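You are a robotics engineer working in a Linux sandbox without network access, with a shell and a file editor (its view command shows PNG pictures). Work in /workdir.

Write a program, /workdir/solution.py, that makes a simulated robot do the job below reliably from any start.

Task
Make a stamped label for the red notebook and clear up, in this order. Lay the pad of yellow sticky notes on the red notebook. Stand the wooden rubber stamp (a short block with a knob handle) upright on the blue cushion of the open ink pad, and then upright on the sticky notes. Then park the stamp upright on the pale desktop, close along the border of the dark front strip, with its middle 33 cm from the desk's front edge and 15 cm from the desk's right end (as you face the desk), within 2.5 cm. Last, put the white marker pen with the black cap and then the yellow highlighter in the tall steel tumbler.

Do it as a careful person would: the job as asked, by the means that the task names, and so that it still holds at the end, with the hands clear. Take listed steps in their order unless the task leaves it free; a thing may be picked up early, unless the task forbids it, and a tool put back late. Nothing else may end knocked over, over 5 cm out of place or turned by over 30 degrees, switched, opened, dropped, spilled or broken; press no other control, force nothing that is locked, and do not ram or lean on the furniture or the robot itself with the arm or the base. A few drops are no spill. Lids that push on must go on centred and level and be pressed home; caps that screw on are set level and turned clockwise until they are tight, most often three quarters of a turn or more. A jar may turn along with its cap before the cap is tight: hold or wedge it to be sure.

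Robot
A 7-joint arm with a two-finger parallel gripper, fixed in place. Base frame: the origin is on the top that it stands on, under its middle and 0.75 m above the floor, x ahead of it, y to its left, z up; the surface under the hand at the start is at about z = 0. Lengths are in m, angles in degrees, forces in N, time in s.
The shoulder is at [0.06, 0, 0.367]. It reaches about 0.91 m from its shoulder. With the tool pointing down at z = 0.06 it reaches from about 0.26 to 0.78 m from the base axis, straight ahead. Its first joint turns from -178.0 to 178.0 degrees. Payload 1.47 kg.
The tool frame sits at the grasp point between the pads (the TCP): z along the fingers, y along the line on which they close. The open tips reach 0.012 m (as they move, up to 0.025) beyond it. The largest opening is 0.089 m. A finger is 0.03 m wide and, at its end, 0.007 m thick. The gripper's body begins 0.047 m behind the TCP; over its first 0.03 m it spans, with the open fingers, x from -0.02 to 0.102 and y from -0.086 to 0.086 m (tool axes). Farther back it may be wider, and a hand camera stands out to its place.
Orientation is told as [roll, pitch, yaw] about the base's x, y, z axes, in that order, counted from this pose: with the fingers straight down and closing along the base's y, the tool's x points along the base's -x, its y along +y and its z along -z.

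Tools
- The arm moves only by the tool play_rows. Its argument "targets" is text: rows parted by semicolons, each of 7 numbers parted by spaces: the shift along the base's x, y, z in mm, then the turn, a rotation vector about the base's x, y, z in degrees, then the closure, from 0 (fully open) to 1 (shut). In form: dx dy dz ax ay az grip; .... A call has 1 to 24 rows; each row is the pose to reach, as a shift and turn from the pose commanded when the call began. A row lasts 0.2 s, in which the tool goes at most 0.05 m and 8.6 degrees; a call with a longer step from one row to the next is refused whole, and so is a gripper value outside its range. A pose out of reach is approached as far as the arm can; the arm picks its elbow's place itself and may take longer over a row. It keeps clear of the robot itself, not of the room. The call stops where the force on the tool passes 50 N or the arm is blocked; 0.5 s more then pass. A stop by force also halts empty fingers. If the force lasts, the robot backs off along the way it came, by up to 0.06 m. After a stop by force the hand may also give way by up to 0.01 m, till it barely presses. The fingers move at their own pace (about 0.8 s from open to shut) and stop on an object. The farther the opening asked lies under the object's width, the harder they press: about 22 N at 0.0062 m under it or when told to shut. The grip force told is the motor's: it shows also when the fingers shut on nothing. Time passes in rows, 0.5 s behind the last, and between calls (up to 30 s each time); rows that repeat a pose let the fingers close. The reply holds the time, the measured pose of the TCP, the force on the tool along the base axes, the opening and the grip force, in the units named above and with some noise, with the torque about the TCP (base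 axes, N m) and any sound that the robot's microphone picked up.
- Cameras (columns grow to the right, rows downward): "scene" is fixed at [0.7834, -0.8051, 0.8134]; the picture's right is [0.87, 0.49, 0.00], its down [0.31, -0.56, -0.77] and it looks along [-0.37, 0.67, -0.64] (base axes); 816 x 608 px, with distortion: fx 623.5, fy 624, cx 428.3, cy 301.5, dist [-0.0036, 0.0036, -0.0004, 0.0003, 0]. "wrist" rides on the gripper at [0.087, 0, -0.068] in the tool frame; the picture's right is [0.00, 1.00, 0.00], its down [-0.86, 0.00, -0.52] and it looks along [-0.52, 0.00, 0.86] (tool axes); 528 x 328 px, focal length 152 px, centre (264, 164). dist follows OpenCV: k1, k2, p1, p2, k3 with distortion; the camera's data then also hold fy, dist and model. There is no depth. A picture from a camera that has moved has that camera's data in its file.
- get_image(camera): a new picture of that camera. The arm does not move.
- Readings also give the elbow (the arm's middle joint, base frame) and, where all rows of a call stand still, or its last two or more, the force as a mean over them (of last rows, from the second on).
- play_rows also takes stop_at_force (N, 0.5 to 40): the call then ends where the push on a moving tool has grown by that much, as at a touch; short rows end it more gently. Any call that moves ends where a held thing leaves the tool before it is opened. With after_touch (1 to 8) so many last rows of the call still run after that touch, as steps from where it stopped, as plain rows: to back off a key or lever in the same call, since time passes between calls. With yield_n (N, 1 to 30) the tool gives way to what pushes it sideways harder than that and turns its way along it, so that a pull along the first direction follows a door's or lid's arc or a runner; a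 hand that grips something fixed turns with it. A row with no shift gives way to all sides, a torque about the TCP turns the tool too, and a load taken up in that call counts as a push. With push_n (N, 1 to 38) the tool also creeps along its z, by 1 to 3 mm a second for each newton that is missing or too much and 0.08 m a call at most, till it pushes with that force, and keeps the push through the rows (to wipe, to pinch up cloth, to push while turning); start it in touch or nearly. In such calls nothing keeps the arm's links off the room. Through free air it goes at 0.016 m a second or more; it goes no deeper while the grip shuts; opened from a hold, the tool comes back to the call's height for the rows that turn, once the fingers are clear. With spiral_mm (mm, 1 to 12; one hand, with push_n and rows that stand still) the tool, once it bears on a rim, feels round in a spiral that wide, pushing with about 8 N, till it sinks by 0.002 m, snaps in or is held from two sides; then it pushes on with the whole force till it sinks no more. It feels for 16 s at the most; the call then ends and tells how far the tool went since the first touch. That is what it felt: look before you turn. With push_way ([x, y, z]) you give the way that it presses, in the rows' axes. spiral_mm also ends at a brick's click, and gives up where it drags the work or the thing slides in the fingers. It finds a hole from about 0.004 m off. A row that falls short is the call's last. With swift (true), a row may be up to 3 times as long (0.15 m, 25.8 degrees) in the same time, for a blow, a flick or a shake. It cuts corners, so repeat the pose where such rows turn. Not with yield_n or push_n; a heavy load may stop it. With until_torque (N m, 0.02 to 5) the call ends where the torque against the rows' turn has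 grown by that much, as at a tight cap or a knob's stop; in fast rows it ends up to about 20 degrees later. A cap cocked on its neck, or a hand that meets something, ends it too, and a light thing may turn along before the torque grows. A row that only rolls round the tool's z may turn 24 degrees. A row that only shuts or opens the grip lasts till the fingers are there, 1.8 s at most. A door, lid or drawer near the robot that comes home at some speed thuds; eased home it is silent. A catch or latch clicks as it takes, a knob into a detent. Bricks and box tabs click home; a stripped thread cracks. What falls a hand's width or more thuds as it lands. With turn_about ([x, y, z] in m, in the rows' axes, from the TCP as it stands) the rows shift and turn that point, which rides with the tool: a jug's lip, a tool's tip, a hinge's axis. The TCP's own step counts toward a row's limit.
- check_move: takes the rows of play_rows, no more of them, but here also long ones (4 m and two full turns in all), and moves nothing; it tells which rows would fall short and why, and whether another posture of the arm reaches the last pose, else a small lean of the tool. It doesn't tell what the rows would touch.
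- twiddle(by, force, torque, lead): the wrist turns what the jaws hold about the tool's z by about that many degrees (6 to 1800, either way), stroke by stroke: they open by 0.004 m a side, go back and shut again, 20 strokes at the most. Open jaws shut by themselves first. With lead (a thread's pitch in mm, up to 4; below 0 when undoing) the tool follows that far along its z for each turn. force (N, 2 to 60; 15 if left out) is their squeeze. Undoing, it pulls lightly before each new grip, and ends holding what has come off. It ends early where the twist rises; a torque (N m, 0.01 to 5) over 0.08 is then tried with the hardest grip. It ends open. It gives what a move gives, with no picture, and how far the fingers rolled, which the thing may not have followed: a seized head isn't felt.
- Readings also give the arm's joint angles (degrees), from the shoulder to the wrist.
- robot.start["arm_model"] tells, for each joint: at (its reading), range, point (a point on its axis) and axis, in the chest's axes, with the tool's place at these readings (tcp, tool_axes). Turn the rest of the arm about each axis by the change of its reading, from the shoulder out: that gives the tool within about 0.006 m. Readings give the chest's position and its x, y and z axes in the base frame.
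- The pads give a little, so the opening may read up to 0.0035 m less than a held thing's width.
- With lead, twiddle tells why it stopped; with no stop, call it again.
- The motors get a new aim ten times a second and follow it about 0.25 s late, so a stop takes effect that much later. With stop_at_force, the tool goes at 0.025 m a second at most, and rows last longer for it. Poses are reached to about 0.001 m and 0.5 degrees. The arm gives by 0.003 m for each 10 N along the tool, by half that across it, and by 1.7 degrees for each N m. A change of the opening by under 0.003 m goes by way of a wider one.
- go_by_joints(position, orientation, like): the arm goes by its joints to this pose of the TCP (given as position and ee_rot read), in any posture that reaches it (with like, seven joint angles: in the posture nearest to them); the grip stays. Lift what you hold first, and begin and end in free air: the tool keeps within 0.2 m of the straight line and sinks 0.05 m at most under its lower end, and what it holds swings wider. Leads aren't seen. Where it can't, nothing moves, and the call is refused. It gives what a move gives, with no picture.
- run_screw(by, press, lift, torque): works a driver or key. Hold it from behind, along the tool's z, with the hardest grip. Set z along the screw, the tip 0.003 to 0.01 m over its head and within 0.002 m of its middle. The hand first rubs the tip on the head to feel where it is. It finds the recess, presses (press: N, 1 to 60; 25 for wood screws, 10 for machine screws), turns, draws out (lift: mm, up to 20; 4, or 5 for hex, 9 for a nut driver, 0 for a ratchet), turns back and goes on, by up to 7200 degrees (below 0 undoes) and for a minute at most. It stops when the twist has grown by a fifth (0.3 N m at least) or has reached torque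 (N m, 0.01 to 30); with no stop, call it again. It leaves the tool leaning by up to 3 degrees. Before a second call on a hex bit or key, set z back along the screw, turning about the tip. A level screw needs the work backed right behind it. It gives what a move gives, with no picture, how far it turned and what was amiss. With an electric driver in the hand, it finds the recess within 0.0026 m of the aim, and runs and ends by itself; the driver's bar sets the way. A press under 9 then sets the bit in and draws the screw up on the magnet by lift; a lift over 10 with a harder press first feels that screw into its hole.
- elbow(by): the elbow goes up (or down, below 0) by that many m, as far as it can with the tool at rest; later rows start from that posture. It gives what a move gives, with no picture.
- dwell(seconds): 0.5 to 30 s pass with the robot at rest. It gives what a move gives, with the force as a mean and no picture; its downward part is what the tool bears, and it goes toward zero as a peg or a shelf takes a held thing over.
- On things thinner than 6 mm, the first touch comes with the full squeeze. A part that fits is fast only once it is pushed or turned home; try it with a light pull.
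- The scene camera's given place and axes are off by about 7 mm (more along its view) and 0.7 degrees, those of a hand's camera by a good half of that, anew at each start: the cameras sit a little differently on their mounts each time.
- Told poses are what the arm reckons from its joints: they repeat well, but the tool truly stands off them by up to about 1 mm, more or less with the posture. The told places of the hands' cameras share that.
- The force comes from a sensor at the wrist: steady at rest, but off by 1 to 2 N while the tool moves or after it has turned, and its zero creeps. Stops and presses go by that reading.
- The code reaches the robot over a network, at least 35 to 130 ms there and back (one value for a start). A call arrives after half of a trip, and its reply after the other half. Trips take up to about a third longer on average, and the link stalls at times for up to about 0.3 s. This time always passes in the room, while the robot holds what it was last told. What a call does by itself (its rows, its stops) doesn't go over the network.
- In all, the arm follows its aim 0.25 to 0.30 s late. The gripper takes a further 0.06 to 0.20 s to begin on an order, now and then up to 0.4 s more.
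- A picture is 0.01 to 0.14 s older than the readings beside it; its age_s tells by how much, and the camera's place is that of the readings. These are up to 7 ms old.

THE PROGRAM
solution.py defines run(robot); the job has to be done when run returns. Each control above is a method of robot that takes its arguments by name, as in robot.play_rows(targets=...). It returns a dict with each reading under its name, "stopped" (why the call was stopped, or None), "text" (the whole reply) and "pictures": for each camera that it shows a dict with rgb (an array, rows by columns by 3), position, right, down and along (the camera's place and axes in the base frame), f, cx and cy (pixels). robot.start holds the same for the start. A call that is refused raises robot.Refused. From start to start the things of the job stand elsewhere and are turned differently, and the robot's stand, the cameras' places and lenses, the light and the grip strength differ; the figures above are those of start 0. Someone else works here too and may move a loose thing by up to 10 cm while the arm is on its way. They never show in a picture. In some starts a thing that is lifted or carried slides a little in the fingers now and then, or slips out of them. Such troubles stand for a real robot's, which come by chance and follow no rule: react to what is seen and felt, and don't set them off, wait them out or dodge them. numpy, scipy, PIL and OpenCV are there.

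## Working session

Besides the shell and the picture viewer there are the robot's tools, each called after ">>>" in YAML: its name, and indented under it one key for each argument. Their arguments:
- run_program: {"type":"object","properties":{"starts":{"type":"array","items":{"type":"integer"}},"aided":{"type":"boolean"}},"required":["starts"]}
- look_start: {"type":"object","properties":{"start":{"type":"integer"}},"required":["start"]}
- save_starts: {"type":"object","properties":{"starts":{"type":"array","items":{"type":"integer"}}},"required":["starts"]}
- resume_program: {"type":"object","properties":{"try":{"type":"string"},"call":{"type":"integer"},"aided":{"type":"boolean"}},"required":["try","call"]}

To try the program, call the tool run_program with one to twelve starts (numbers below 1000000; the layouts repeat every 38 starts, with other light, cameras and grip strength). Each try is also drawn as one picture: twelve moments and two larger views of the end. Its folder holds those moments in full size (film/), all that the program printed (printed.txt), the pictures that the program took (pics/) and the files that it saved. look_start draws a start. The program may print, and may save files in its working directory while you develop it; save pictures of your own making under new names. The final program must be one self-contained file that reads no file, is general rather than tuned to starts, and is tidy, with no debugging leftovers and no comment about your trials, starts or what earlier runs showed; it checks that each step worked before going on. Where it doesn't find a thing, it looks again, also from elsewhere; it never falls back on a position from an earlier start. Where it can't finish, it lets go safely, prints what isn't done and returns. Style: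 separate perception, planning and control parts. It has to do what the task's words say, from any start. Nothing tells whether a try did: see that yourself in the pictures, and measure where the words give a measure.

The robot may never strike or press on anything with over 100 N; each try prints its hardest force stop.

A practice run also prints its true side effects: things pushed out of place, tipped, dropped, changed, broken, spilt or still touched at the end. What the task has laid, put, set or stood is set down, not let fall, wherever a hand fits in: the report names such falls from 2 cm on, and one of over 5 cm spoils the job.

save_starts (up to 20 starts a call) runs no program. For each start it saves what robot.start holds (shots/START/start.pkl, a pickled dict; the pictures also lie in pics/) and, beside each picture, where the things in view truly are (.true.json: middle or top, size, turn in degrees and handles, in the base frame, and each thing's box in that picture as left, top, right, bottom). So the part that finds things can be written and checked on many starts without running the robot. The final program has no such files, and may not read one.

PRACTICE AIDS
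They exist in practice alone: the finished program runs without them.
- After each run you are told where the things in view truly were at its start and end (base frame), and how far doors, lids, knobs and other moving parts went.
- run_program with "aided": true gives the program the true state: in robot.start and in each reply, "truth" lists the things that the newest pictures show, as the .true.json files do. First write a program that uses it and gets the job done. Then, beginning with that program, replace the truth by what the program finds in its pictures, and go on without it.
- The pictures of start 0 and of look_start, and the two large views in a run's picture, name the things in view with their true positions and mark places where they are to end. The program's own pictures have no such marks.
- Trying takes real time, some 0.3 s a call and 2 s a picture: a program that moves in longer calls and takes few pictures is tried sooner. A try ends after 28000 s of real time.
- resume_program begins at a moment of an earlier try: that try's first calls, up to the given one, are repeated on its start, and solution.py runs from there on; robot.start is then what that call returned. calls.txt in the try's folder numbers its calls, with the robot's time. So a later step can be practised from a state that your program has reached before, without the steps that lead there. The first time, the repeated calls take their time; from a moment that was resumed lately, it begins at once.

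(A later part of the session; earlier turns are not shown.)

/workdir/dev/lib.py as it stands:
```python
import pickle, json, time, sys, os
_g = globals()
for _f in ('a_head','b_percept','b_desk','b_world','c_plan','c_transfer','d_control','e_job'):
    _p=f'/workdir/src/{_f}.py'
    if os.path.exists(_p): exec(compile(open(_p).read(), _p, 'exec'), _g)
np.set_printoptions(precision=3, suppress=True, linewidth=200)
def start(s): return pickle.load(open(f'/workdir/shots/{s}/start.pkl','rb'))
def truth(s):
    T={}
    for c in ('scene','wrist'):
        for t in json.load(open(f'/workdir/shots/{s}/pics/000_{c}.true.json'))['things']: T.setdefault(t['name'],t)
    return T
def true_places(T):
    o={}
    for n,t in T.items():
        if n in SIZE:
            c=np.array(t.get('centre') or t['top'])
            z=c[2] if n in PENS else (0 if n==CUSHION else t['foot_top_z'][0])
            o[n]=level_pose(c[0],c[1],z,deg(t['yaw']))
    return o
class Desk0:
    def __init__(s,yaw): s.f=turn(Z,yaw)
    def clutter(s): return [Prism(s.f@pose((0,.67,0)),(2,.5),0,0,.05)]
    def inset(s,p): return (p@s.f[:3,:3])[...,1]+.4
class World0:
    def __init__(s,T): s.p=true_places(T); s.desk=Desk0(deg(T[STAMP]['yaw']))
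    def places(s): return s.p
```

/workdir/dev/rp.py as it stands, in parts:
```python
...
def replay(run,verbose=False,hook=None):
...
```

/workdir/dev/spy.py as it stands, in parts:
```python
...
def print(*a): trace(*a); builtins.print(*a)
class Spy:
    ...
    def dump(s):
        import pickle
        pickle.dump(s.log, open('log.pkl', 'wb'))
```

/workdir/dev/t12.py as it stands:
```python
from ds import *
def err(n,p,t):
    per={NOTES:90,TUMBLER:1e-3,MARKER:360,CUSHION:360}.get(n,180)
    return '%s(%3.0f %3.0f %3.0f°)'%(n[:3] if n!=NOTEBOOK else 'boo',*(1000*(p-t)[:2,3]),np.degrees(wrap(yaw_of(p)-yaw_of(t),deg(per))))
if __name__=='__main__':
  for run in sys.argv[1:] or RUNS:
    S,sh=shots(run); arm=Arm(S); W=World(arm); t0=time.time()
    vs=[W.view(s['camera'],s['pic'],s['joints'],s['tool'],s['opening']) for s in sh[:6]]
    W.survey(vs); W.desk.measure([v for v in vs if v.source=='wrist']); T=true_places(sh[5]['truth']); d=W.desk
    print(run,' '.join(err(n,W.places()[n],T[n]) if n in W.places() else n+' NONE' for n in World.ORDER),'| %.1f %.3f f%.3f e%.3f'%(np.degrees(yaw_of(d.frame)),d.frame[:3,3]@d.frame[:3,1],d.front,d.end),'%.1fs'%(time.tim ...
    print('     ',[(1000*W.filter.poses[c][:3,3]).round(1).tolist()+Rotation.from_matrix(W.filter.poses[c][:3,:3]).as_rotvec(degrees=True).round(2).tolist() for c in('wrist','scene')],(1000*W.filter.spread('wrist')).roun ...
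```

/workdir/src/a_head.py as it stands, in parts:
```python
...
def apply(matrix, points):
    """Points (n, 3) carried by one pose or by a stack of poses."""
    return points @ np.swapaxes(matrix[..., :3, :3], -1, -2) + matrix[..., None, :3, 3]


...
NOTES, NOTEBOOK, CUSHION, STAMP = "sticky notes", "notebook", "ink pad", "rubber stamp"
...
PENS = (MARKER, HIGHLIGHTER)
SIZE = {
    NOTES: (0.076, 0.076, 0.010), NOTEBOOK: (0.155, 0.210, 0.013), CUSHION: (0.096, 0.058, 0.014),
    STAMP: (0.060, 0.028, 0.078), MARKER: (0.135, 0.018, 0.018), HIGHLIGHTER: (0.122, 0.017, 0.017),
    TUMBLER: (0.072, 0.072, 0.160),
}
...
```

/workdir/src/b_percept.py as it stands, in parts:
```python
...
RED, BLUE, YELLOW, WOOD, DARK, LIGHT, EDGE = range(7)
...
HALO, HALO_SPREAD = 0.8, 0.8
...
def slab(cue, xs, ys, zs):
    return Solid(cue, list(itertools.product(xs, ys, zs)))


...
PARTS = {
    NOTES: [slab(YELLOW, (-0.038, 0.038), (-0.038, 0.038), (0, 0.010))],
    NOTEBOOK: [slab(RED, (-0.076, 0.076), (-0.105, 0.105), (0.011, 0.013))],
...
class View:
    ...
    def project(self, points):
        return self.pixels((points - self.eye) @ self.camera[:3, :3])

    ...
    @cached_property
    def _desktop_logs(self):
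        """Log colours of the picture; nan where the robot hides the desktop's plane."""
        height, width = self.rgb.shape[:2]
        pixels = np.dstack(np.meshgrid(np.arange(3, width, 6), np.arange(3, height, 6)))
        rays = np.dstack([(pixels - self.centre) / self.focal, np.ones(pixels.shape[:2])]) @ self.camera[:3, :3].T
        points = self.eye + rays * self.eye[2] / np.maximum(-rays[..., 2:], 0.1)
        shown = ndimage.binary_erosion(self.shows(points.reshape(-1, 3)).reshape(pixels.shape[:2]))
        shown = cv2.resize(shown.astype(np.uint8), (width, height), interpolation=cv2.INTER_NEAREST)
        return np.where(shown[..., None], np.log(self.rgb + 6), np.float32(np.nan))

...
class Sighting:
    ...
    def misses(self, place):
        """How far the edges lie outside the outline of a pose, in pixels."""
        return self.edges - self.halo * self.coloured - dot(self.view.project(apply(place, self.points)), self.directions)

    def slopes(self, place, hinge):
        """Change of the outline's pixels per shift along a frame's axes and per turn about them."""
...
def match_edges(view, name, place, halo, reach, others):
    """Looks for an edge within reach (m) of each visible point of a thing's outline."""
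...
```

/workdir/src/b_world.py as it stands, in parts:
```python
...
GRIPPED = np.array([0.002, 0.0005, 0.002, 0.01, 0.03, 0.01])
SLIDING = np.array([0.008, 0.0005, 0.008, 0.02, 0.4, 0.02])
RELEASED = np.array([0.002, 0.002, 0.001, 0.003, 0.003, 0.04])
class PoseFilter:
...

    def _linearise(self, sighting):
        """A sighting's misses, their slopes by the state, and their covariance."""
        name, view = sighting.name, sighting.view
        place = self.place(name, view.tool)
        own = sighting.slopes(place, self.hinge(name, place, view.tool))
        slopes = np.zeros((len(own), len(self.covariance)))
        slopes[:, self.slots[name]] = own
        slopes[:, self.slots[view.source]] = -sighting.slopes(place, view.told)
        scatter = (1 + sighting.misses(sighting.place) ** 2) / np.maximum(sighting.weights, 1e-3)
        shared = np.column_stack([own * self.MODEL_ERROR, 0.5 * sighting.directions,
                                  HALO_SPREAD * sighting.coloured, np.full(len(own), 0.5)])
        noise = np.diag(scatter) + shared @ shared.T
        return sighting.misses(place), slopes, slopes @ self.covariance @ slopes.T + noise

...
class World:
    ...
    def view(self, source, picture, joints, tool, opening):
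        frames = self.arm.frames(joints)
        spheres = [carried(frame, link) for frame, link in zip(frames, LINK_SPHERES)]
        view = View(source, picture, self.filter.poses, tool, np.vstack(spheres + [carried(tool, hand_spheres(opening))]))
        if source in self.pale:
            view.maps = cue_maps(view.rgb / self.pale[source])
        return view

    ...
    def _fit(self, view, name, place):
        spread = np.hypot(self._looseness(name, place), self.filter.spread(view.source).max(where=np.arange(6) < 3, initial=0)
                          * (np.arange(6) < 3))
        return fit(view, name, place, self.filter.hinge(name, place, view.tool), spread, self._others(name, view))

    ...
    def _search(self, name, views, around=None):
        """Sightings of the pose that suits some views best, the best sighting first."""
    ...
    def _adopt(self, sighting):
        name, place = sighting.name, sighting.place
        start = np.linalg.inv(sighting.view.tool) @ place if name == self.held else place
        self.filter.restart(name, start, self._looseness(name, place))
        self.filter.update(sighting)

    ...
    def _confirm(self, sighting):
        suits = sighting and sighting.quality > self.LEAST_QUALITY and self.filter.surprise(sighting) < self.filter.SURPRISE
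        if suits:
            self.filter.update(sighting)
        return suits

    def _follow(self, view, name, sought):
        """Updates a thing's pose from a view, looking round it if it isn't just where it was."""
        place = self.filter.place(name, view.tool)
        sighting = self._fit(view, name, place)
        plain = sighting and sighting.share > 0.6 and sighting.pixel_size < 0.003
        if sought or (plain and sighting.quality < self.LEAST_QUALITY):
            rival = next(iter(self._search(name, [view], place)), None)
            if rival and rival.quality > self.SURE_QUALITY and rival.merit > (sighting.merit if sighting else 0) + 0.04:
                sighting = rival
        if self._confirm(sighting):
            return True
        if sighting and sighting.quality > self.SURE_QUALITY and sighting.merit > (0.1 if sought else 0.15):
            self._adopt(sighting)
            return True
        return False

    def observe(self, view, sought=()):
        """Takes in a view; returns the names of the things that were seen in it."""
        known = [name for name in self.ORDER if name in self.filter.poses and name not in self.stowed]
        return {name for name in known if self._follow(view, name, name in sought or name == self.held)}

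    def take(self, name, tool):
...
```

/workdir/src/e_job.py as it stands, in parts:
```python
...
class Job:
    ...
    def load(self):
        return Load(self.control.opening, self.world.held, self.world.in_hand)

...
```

View /workdir/dev/v.jpg

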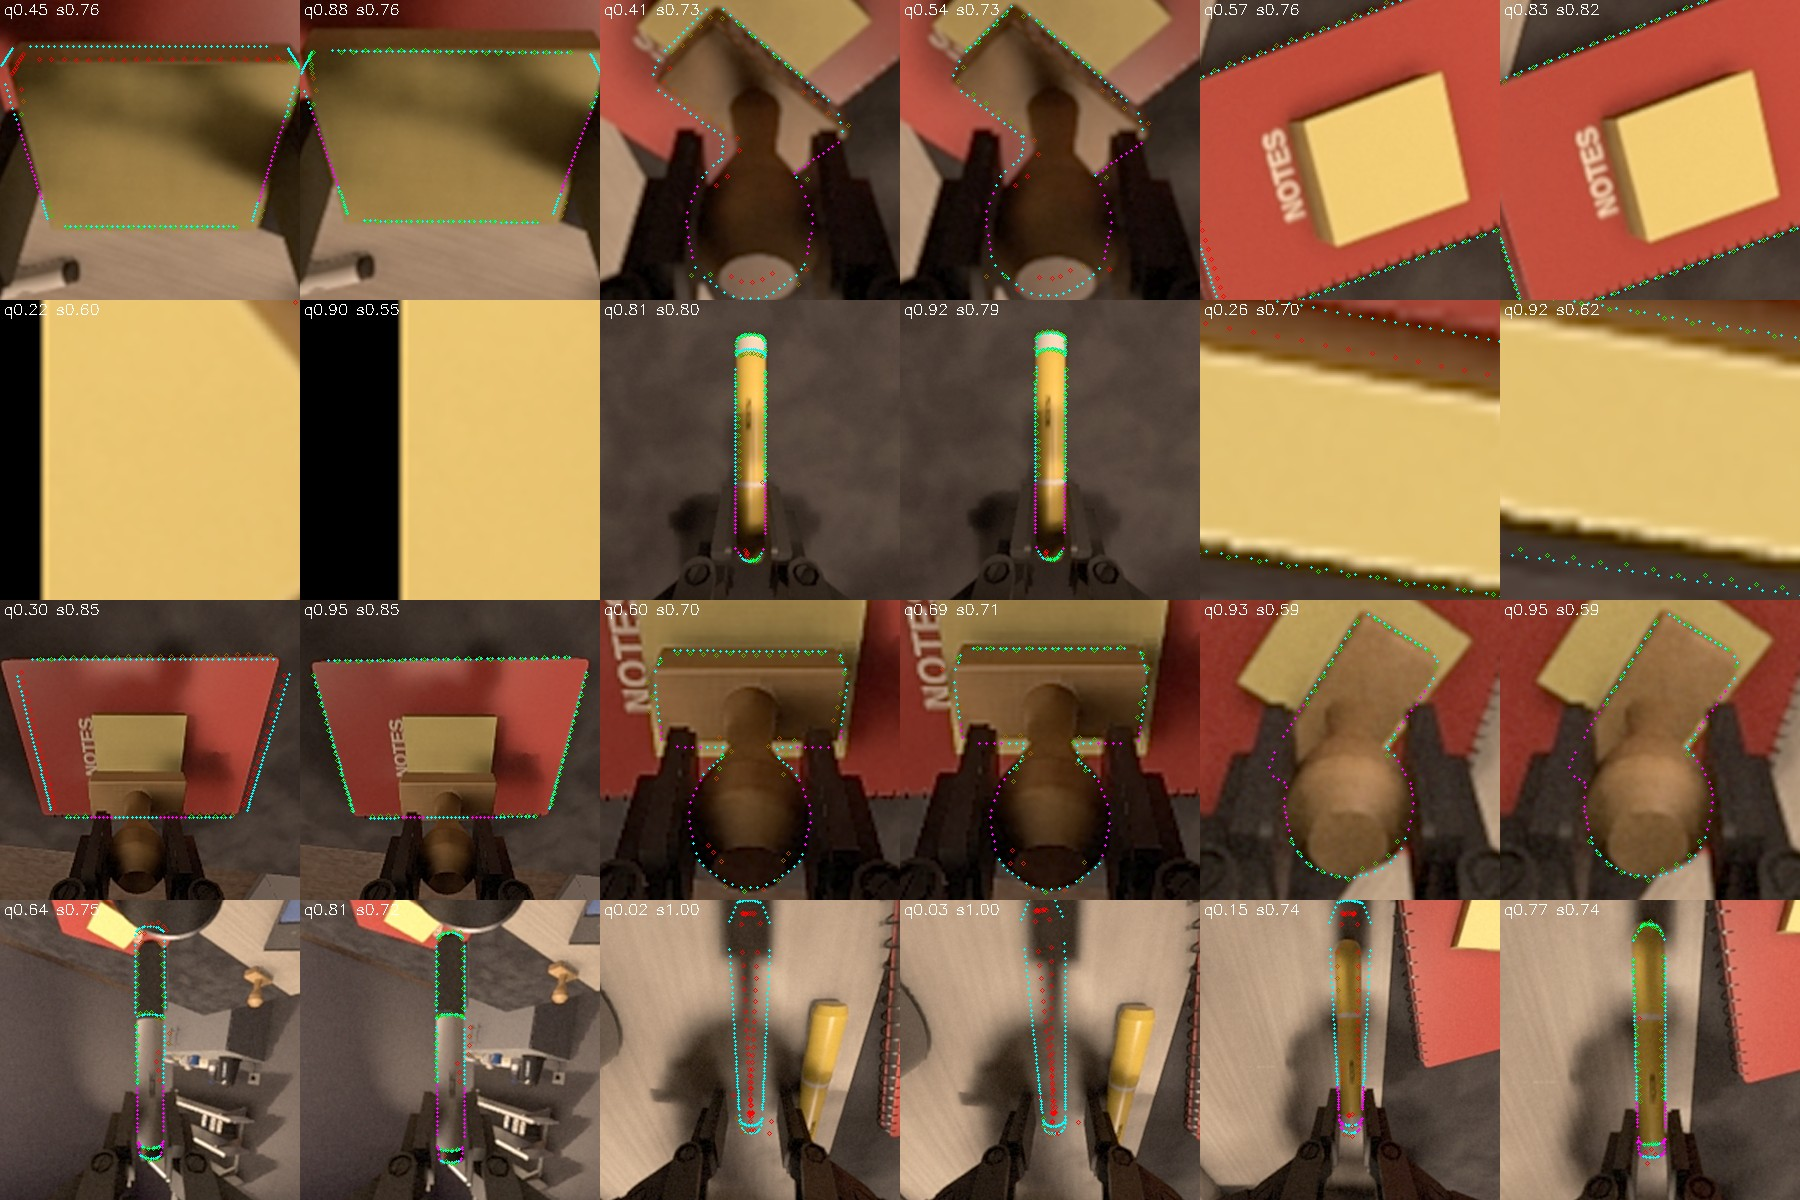

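```bash
cd /workdir && python - <<'E'
p='src/b_percept.py'; s=open(p).read()
s=s.replace("NOTES: [slab(YELLOW, (-0.038, 0.038), (-0.038, 0.038), (0, 0.010))],","""NOTES: [slab(YELLOW, (-0.038, 0.038), (-0.038, 0.038), (0, 0.010)),
            slab(LIGHT, (-0.038, 0.038), (-0.038, 0.038), (0.0095, 0.010))],""")
open(p,'w').write(s)
p='src/b_world.py'; s=open(p).read()
a=s.index('    def _follow('); b=s.index('    def observe(')
s=s[:a]+'''    def _follow(self, view, name, sought):
        """Updates a thing's pose from a view, looking round it if it isn't just where it was."""
        place = self.filter.place(name, view.tool)
        sighting = self._fit(view, name, place)
        quality, share = (sighting.quality, sighting.share) if sighting else (0, 0)
        if sought or (quality < self.LEAST_QUALITY and share > 0.6 and sighting.pixel_size < 0.003):
            rival = next(iter(self._search(name, [view], place)), None)
            lead = 0.04 if sought and name != self.held else 0.12
            if (rival and rival.quality > max(self.SURE_QUALITY, quality + lead)
                    and rival.share > 0.75 * share and rival.merit > (0.1 if sought else 0.15)):
                if not self._confirm(rival):
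                    self._adopt(rival)
                return True
        if self._confirm(sighting):
            return True
        if sought and quality > self.SURE_QUALITY and share > 0.4:
            self.filter.loosen(name, SLIDING if name == self.held else NUDGED)
            return self._confirm(sighting)
        return False

'''+s[b:]
s=s.replace("SLIDING = np.array([0.008, 0.0005, 0.008, 0.02, 0.4, 0.02])","SLIDING = np.array([0.004, 0.0005, 0.004, 0.02, 0.3, 0.02])\nNUDGED = np.array([0.008, 0.008, 0.001, 0.003, 0.003, 0.15])")
s=s.replace('''    def _linearise(self''','''    def loosen(self, name, spread):
        self.covariance[self.slots[name], self.slots[name]] += np.diag(spread ** 2)

    def _linearise(self''')
s=s.replace('''        return {name for name in known if self._follow''','''        for name in known:
            self.filter.loosen(name, 0.15 * (GRIPPED if name == self.held else RELEASED))
        return {name for name in known if self._follow''')
open(p,'w').write(s)
E
cd dev && cat > t17.py <<'E'
from rp import *
import pickle
D=[]
for run in sys.argv[2:]:
    keep=[]
    def hook(W,v,s,T): keep.append((v,s,T,W.held,set(W.stowed))); v.__dict__.pop('_desktop_logs',None); v.rgb=v.rgb[...,0:1].astype(np.uint8)
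    W=replay(run,hook=hook)
    for v,s,T,held,st in keep:
        if v.source!='wrist': continue
        for n in SIZE:
            if n==held or n in st or n not in s['now']: continue
            p=T[n]; oth=[(k,T[k]) for k in T if k!=n and k!=held and k not in st]
            if held: continue
            m=match_edges(v,n,p,HALO,.003,oth)
            if m and m.quality>.4 and m.pixel_size<.0025:
                loc=(v.eye-p[:3,3])@p[:3,:3]; u=v.project(apply(p,m.points)); J=m.slopes(p,p)[:,:3]; k=np.linalg.norm(J,axis=1)
                D.append((n,m.points,J/k[:,None],m.misses(p)/k*1000,m.weights,m.coloured,1/k))
    del keep
pickle.dump(D,open(sys.argv[1],'wb'))
E
(python t17.py d1.pkl 009_start0 010_start1 010_start2 010_start3 010_start6 011_start10 > o1.txt 2>&1 &); python t17.py d2.pkl 011_start12 011_start13 011_start19 011_start34 011_start4 011_start5 011_start7 > o2.txt 2>&1; sleep 15; cat o1.txt o2.txt
```

```text
009_start0 boo(  0   0   0°) sti( -1  -0  -0°) ink( -1  -1   0°) hig( -2  -0   0°) rub( -0  -1  -2°) ste( -0  -1  -0°) mar(  1  -1  -1°) | 0.0 -0.075 f-0.322 e0.900 13.5s
     TAKE sti( -1  -0  -0°) TAKE rub( -2   0  -2°) TAKE rub(  0   0  -1°) ADOPT[52 sticky q0.86 s0.62 d2] ADOPT[52 rubber q0.83 s0.88 d8] held[52 rubber w 13mm] TAKE rub( -1   1   1°) TAKE mar( -0  -0  -0°) TAKE hig( -2   2   1°) | 21s [ 1.4 -0.2 -4.3]
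010_start1 boo(  4  -1   0°) sti( -1  -1   0°) ink( -0  -2  -1°) hig( -1  -2  -0°) rub(  0  -1  -1°) ste( -0  -1   0°) mar( -1   0  -0°) | 0.0 -0.076 f-0.322 e0.952 20.0s
     TAKE sti( -1   0   0°) TAKE rub(  1  -0  -1°) TAKE rub(  3  -1  -2°) TAKE rub(  1  -1  -1°) TAKE mar( -1  -0   0°) TAKE hig( -0   0   0°) | 29s [-0.  -2.4  4.6]
010_start2 boo(  1  -3  -0°) sti( -2  -2  -1°) ink( -2  -2  -0°) hig( -2   4   1°) rub( -2   1   1°) ste( -1  -0   0°) mar( -1  -1  -0°) | 0.0 -0.076 f-0.322 e0.949 14.7s
     ADOPT[9 sticky q0.97 s1.00 d87] TAKE sti( -2  -1  -0°) ADOPT[17 sticky q0.92 s0.95 d12] TAKE sti( -2  -1  -0°) TAKE sti( -2  -2  -1°) TAKE rub( -2   1   1°) TAKE rub(  1   0  -2°) TAKE rub( -0  -0   0°) TAKE mar( -1  -2   0°) TAKE hig( -0   2   0°) | 26s [-1.1 -1.3 -7.6]
010_start3 boo( -2  -6   0°) sti( -2  -3  -0°) ink( -1  -1  -0°) hig( -3   0   0°) rub( -2  -1  -2°) ste( -0  -1  -0°) mar( -1  -2  -1°) | -0.2 -0.072 f-0.322 e0.948 13.1s
     TAKE sti( -1  -2  -0°) TAKE rub( -2  -0  -1°) TAKE rub( -1  -1   0°) TAKE rub( -1  -0   1°) TAKE mar( -0  -1  -0°) TAKE hig( -1   1   0°) | 24s [2.  1.3 0.8]
010_start6 boo( -3  -1  -0°) sti(  1  -3  -0°) ink( -0  -1   0°) hig( -2   0  -0°) rub(  1  -3  -0°) ste( -2  -0  -0°) mar( -3  -0  -0°) | 0.0 -0.077 f-0.322 e0.952 16.8s
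     TAKE sti( -0  -2  -0°) held[18 sticky w 6mm] held[19 sticky s 5mm] TAKE rub( -0  -3   0°) TAKE rub( -0  -1   1°) | 21s [ 0.6 -0.2  4.6]
011_start10 boo(  2  -5  -0°) sti( -2  -2  -1°) ink(  0  -3  -0°) hig( -2   1  -0°) rub( -3  -1  -1°) ste( -0  -0  -0°) mar(  0  -0  -1°) | 0.0 -0.076 f-0.322 e0.952 19.1s
     TAKE sti( -3  -1  -1°) TAKE rub( -3   0   0°) TAKE rub( -0  -1   1°) TAKE rub(  0   0   1°) TAKE mar(  1  -1  -0°) unseen[112 highli] ADOPT[115 highli q0.85 s1.00 d52] TAKE hig( -0   0   0°) ADOPT[121 highli q0.80 s0.65 d46] held[121 highli w 26mm] held[124 highli w 26mm] held[125 highli s 26mm unseen] | 33s [ 1.3  1.9 -1.1]
011_start12 boo( -2  -4   0°) sti(  1  -1   0°) ink(  1  -2   0°) hig( -4  -2   1°) rub(  1  -1  -0°) ste( -1  -1   0°) mar( -1   0  -0°) | 0.2 -0.081 f-0.322 e0.904 13.4s
     ADOPT[12 sticky q0.99 s0.97 d76] TAKE sti( -0  -2   0°) ADOPT[24 sticky q0.76 s0.35 d46] held[24 sticky s 39mm] ADOPT[33 sticky q0.77 s1.00 d14] TAKE rub(  0  -0   1°) held[39 rubber w 4mm] held[41 rubber w 4mm] TAKE rub(  2   2  -2°) held[56 rubber w 6mm] held[58 rubber w 5mm] TAKE rub( -0  -1   1°) TAKE mar( -1   0  -0°) TAKE hig( -1  -1   0°) held[116 highli w 4mm] held[123 highli w 5mm] held[124 highli s 4mm] | 22s [ 3.6 -2.3 -8.3]
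011_start13 boo(  2  -6   0°) sti( -1  -2   0°) ink( -0  -2   1°) hig( -1  -2  -0°) rub( -1  -1  -3°) ste( -1  -2  -0°) mar( -0  -2  -0°) | 0.0 -0.077 f-0.322 e0.949 13.5s
     TAKE sti( -0  -2   0°) TAKE rub( -2  -0  -1°) TAKE rub( -0  -1  -1°) TAKE rub( -0  -1  -0°) TAKE mar( -0  -2   0°) TAKE hig(  0  -2  -0°) ADOPT[114 highli q0.87 s1.00 d134] TAKE hig( -2  -2  -0°) ADOPT[127 highli q0.82 s0.89 d9] ADOPT[139 highli q0.87 s1.00 d7] TAKE hig( -2  -2  -0°) held[145 highli w 5mm] | 26s [-2.5 -3.5 -2.7]
011_start19 boo( -0  -0  -1°) sti(  0  -3   1°) ink( -1   0  -0°) hig( -1   1  -0°) rub( -1   1   0°) ste( -1   1   0°) mar(  0   1   0°) | 0.0 -0.075 f-0.194 e1.052 15.0s
     TAKE sti( -1  -1   0°) TAKE rub(  1   0  -0°) TAKE rub(  1   0  -0°) held[57 rubber s 4mm] | 20s [4.3 0.8 4.7]
011_start34 boo( -1  -4   1°) sti(  1  -1  -0°) ink( -0  -0  -0°) hig(  0   0   1°) rub(  0  -0   0°) ste(  0  -0  -0°) mar(  1  -0  -1°) | -45.0 -0.075 f-0.326 e1.004 14.2s
     TAKE sti(  0  -1  -0°) TAKE rub( -0   0  -1°) TAKE rub( -1   1  -1°) | 18s [-0.9 -1.1  9.5]
011_start4 boo(  0  -0   0°) sti(  1   1   0°) ink(  1   2   0°) hig(  0   1  -0°) rub( -1   0   1°) ste(  2   1  -0°) mar(  3   1  -0°) | 0.2 -0.077 f-0.322 e1.002 14.6s
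     TAKE sti( -0   2  -0°) TAKE rub(  1   3   1°) held[33 rubber w 4mm] TAKE rub( -1   3   1°) | 20s [-0.4 -2.6 10.3]
011_start5 boo( -3   0   0°) sti( -1   1  -0°) ink( -1  -0   0°) hig(  0  -2   0°) rub( -1  -0   0°) ste( -1   0  -0°) mar( -0  -1   0°) | 0.2 -0.078 f-0.322 e1.002 18.2s
     TAKE sti( -1  -0  -0°) TAKE rub( -1   1   0°) TAKE rub( -1  -0   1°) | 25s [1.  1.4 1.2]
011_start7 boo(  0  -0  -0°) sti( -3  -1  -1°) ink(  0  -2   0°) hig( -2   2  -0°) rub( -2  -4  -1°) ste(  1   1   0°) mar(  1   3  -1°) | -0.2 -0.075 f-0.318 e0.900 16.9s
     TAKE sti( -3  -1  -1°) TAKE rub( -2  -2   0°) TAKE rub( -2  -1   0°) TAKE rub( -2   0   0°) TAKE mar( -1   1  -1°) TAKE hig( -3  -0  -0°) held[113 highli w 5mm] held[116 highli w 4mm] | 28s [-0.8  0.4 -5.7]
```

```bash
cd /workdir/dev && cat > t18.py <<'E'
from lib import *
D=pickle.load(open('d1.pkl','rb'))+pickle.load(open('d2.pkl','rb'))
def st(lbl,m,w,px):
    if w.sum()<15: return
    A=np.column_stack([np.ones(len(m)),px*1000]); c=np.linalg.lstsq(A*np.sqrt(w)[:,None],m*np.sqrt(w),rcond=None)[0]
    print('  %-26s n%5d w%.2f mean %5.1f sd %.1f | %5.1f mm %+5.1f px'%(lbl,len(m),w.mean(),np.average(m,weights=w),np.sqrt(np.cov(m,aweights=w)),*c))
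for n in SIZE:
    P,N,m,w,c,px=(np.concatenate([d[k] for d in D if d[0]==n]) for k in range(1,7)); print(n)
    def sides(lbl,sel):
        for ax,sg in ((0,1),(0,-1),(1,1),(1,-1)):
            for up in (1,-1):
                q=sel&(N[:,ax]*sg>np.abs(N[:,1-ax]))&(N[:,2]*up>0); st('%s %s%s %s'%(lbl,'+-'[sg<0],'xy'[ax],'far' if up>0 else 'near'),m[q],w[q],px[q])
    if n in(NOTES,NOTEBOOK,CUSHION): sides('col',c); sides('lum',~c)
    elif n==STAMP:
        sides('block',(P[:,2]<.0211)&(np.hypot(P[:,0],P[:,1])>.01))
        for z in np.arange(.021,.08,.006): q=(P[:,2]>z+1e-4)&(P[:,2]<=z+.0061); st('z%.3f'%z,m[q],w[q],px[q])
    elif n in PENS:
        for x in np.arange(-.07,.07,.01):
            for e,lb in ((np.abs(N[:,0])<.5,'side'),(N[:,0]>.5,'+end'),(N[:,0]<-.5,'-end')):
              for cc in (0,1):
                q=(P[:,0]>x)&(P[:,0]<=x+.01)&e&(c==cc); 
                if lb!='side' or round(x*100)%4==0: st('x%.2f %s c%d'%(x,lb,cc),m[q],w[q],px[q])
    else:
        r=np.hypot(P[:,0],P[:,1]); q=(r<.032)&(P[:,2]>.15); st('bore',m[q],w[q],px[q])
        for z0,z1 in ((-.01,.011),(.011,.08),(.08,.155),(.155,.2)): q=(P[:,2]>z0)&(P[:,2]<=z1)&((r>.032)|(P[:,2]<.1)); st('z%.2f'%z0,m[q],w[q],px[q])
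E
python t18.py
```

```text
sticky notes
  col +x far                 n  840 w0.81 mean  -0.6 sd 1.6 |   2.1 mm  -2.5 px
  col +x near                n  129 w0.44 mean  -2.7 sd 1.0 |  -1.5 mm  -0.9 px
  col -x far                 n  561 w0.86 mean  -0.3 sd 1.4 |   2.3 mm  -2.6 px
  col -x near                n  491 w0.65 mean  -1.6 sd 1.4 |  -1.5 mm  -0.1 px
  col +y far                 n  645 w0.87 mean  -0.5 sd 1.4 |   2.1 mm  -2.4 px
  col +y near                n  385 w0.38 mean  -2.3 sd 1.7 |  -0.7 mm  -1.4 px
  col -y far                 n  771 w0.85 mean  -0.4 sd 1.5 |   2.5 mm  -2.7 px
  col -y near                n  207 w0.43 mean  -2.2 sd 1.8 |  -0.1 mm  -1.7 px
  lum +x far                 n  798 w0.92 mean   0.2 sd 1.1 |   1.1 mm  -0.8 px
  lum +x near                n  104 w0.90 mean   0.0 sd 1.3 |  -3.6 mm  +3.1 px
  lum -x far                 n  529 w0.91 mean   0.7 sd 1.0 |   1.2 mm  -0.4 px
  lum -x near                n  461 w0.92 mean   0.3 sd 1.1 |  -0.2 mm  +0.4 px
  lum +y far                 n  627 w0.91 mean   0.4 sd 1.0 |   0.4 mm  +0.0 px
  lum +y near                n  363 w0.95 mean  -0.4 sd 0.9 |  -1.7 mm  +1.3 px
  lum -y far                 n  754 w0.90 mean   0.7 sd 1.0 |   1.3 mm  -0.5 px
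  lum -y near                n  190 w0.91 mean  -0.3 sd 1.2 |  -1.0 mm  +0.6 px
notebook
  col +x far                 n 1221 w0.64 mean   2.4 sd 1.2 |   1.6 mm  +0.7 px
  col +x near                n  198 w0.49 mean   2.1 sd 1.9 |  -1.1 mm  +2.7 px
  col -x far                 n  935 w0.68 mean  -1.9 sd 1.4 |  -2.5 mm  +0.5 px
  col -x near                n  699 w0.77 mean  -0.4 sd 1.8 |   0.6 mm  -1.0 px
  col +y far                 n 1004 w0.83 mean   1.0 sd 1.4 |  -0.1 mm  +0.9 px
  col +y near                n  297 w0.59 mean   1.4 sd 1.9 |   0.2 mm  +1.0 px
  col -y far                 n 1159 w0.78 mean   1.3 sd 1.5 |   2.2 mm  -0.7 px
  col -y near                n  226 w0.69 mean   0.5 sd 1.6 |   0.5 mm  -0.0 px
ink pad
  col +x far                 n  261 w0.90 mean   0.8 sd 1.0 |   0.5 mm  +0.3 px
  col +x near                n   90 w0.86 mean   1.1 sd 1.2 |   0.2 mm  +0.7 px
  col -x far                 n  246 w0.80 mean   1.7 sd 1.0 |   1.9 mm  -0.2 px
  col -x near                n  110 w0.87 mean   1.2 sd 0.9 |   1.0 mm  +0.2 px
  col +y far                 n  299 w0.85 mean   1.2 sd 1.2 |   1.4 mm  -0.2 px
  col +y near                n  242 w0.83 mean   0.9 sd 1.4 |   0.4 mm  +0.4 px
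  col -y far                 n  257 w0.81 mean   1.4 sd 1.2 |   3.1 mm  -1.3 px
  col -y near                n  276 w0.83 mean   1.3 sd 1.3 |  -0.2 mm  +1.3 px
  lum +x far                 n  594 w0.84 mean   0.2 sd 1.6 |  -0.7 mm  +0.7 px
  lum +x near                n  176 w0.90 mean  -0.5 sd 1.0 |  -1.2 mm  +0.5 px
  lum -x far                 n  612 w0.85 mean   0.6 sd 1.4 |  -0.6 mm  +0.9 px
  lum -x near                n  220 w0.83 mean   0.0 sd 1.5 |  -1.2 mm  +0.9 px
  lum +y far                 n  445 w0.90 mean  -0.3 sd 1.3 |   1.0 mm  -1.1 px
  lum +y near                n  119 w0.95 mean  -0.0 sd 0.9 |  -0.1 mm  +0.0 px
  lum -y far                 n  354 w0.76 mean   1.3 sd 1.5 |   1.4 mm  -0.1 px
  lum -y near                n  295 w0.89 mean   0.0 sd 1.3 |  -1.3 mm  +1.0 px
rubber stamp
  block +x far               n  480 w0.81 mean  -0.2 sd 1.6 |   0.9 mm  -0.9 px
  block +x near              n  293 w0.87 mean  -0.1 sd 1.4 |  -0.1 mm  +0.0 px
  block -x far               n  428 w0.75 mean  -0.3 sd 2.0 |   2.8 mm  -2.5 px
  block -x near              n  248 w0.86 mean   0.0 sd 1.5 |   0.4 mm  -0.3 px
  block +y far               n  495 w0.80 mean  -0.4 sd 1.7 |   0.1 mm  -0.4 px
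  block +y near              n  435 w0.88 mean  -0.3 sd 1.4 |   2.3 mm  -2.2 px
  block -y far               n  459 w0.82 mean  -0.1 sd 1.7 |  -0.1 mm  -0.0 px
  block -y near              n  602 w0.77 mean  -0.4 sd 1.8 |   0.3 mm  -0.6 px
  z0.033                     n   36 w0.73 mean  -1.3 sd 1.5 |  -2.6 mm  +1.5 px
  z0.039                     n   46 w0.74 mean  -0.8 sd 1.8 |  -1.7 mm  +1.0 px
  z0.045                     n   42 w0.86 mean  -0.6 sd 1.1 |  -1.6 mm  +1.3 px
  z0.051                     n  132 w0.83 mean  -0.9 sd 1.2 |  -1.3 mm  +0.5 px
  z0.057                     n  105 w0.84 mean  -0.9 sd 1.2 |  -0.0 mm  -1.1 px
  z0.063                     n  788 w0.85 mean  -0.1 sd 1.6 |   0.7 mm  -0.8 px
  z0.069                     n  766 w0.86 mean   0.3 sd 1.4 |   1.5 mm  -1.4 px
  z0.075                     n   75 w0.78 mean   1.3 sd 0.9 |   3.4 mm  -3.8 px
marker pen
  x-0.07 -end c0             n  207 w0.79 mean   0.1 sd 1.1 |   0.8 mm  -0.6 px
  x-0.06 +end c0             n   88 w0.93 mean   0.6 sd 0.7 |   1.2 mm  -0.5 px
  x-0.06 -end c0             n  159 w0.92 mean  -0.2 sd 1.0 |   0.7 mm  -0.7 px
  x-0.04 side c0             n  160 w0.78 mean  -0.4 sd 1.6 |  -0.1 mm  -0.3 px
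  x0.00 side c0              n  155 w0.77 mean  -0.5 sd 1.7 |  -0.3 mm  -0.2 px
  x0.02 +end c0              n  141 w0.86 mean  -1.2 sd 0.9 |  -1.1 mm  -0.1 px
  x0.02 -end c0              n  108 w0.80 mean   0.9 sd 1.6 |   1.5 mm  -0.5 px
  x0.04 side c0              n  138 w0.87 mean   0.3 sd 1.3 |   0.2 mm  +0.1 px
  x0.06 +end c0              n  216 w0.85 mean  -0.6 sd 1.1 |   0.7 mm  -1.1 px
highlighter
  x-0.07 -end c0             n  362 w0.80 mean  -0.2 sd 1.2 |  -0.3 mm  +0.0 px
  x-0.06 +end c0             n  121 w0.88 mean  -0.0 sd 1.3 |   0.5 mm  -0.5 px
  x-0.06 -end c1             n  301 w0.72 mean  -2.0 sd 1.0 |  -0.2 mm  -1.7 px
  x-0.04 side c1             n  233 w0.84 mean  -0.8 sd 1.5 |   0.3 mm  -0.9 px
  x0.00 side c1              n  238 w0.84 mean  -0.6 sd 1.6 |   0.2 mm  -0.7 px
  x0.04 side c1              n  202 w0.84 mean  -0.2 sd 1.6 |   0.3 mm  -0.5 px
  x0.05 +end c1              n  123 w0.80 mean   0.0 sd 1.9 |   0.5 mm  -0.4 px
  x0.06 +end c1              n  278 w0.79 mean   0.1 sd 2.0 |   1.2 mm  -1.0 px
steel tumbler
  bore                       n 1117 w0.27 mean   1.3 sd 2.4 |  -0.6 mm  +1.8 px
  z-0.01                     n  681 w0.83 mean   0.2 sd 1.5 |   0.9 mm  -0.5 px
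  z0.01                      n  560 w0.91 mean  -0.7 sd 0.9 |  -0.1 mm  -0.5 px
  z0.08                      n  284 w0.95 mean   0.1 sd 0.9 |   0.7 mm  -0.6 px
  z0.15                      n 1167 w0.89 mean   0.6 sd 1.2 |   1.3 mm  -0.5 px
```

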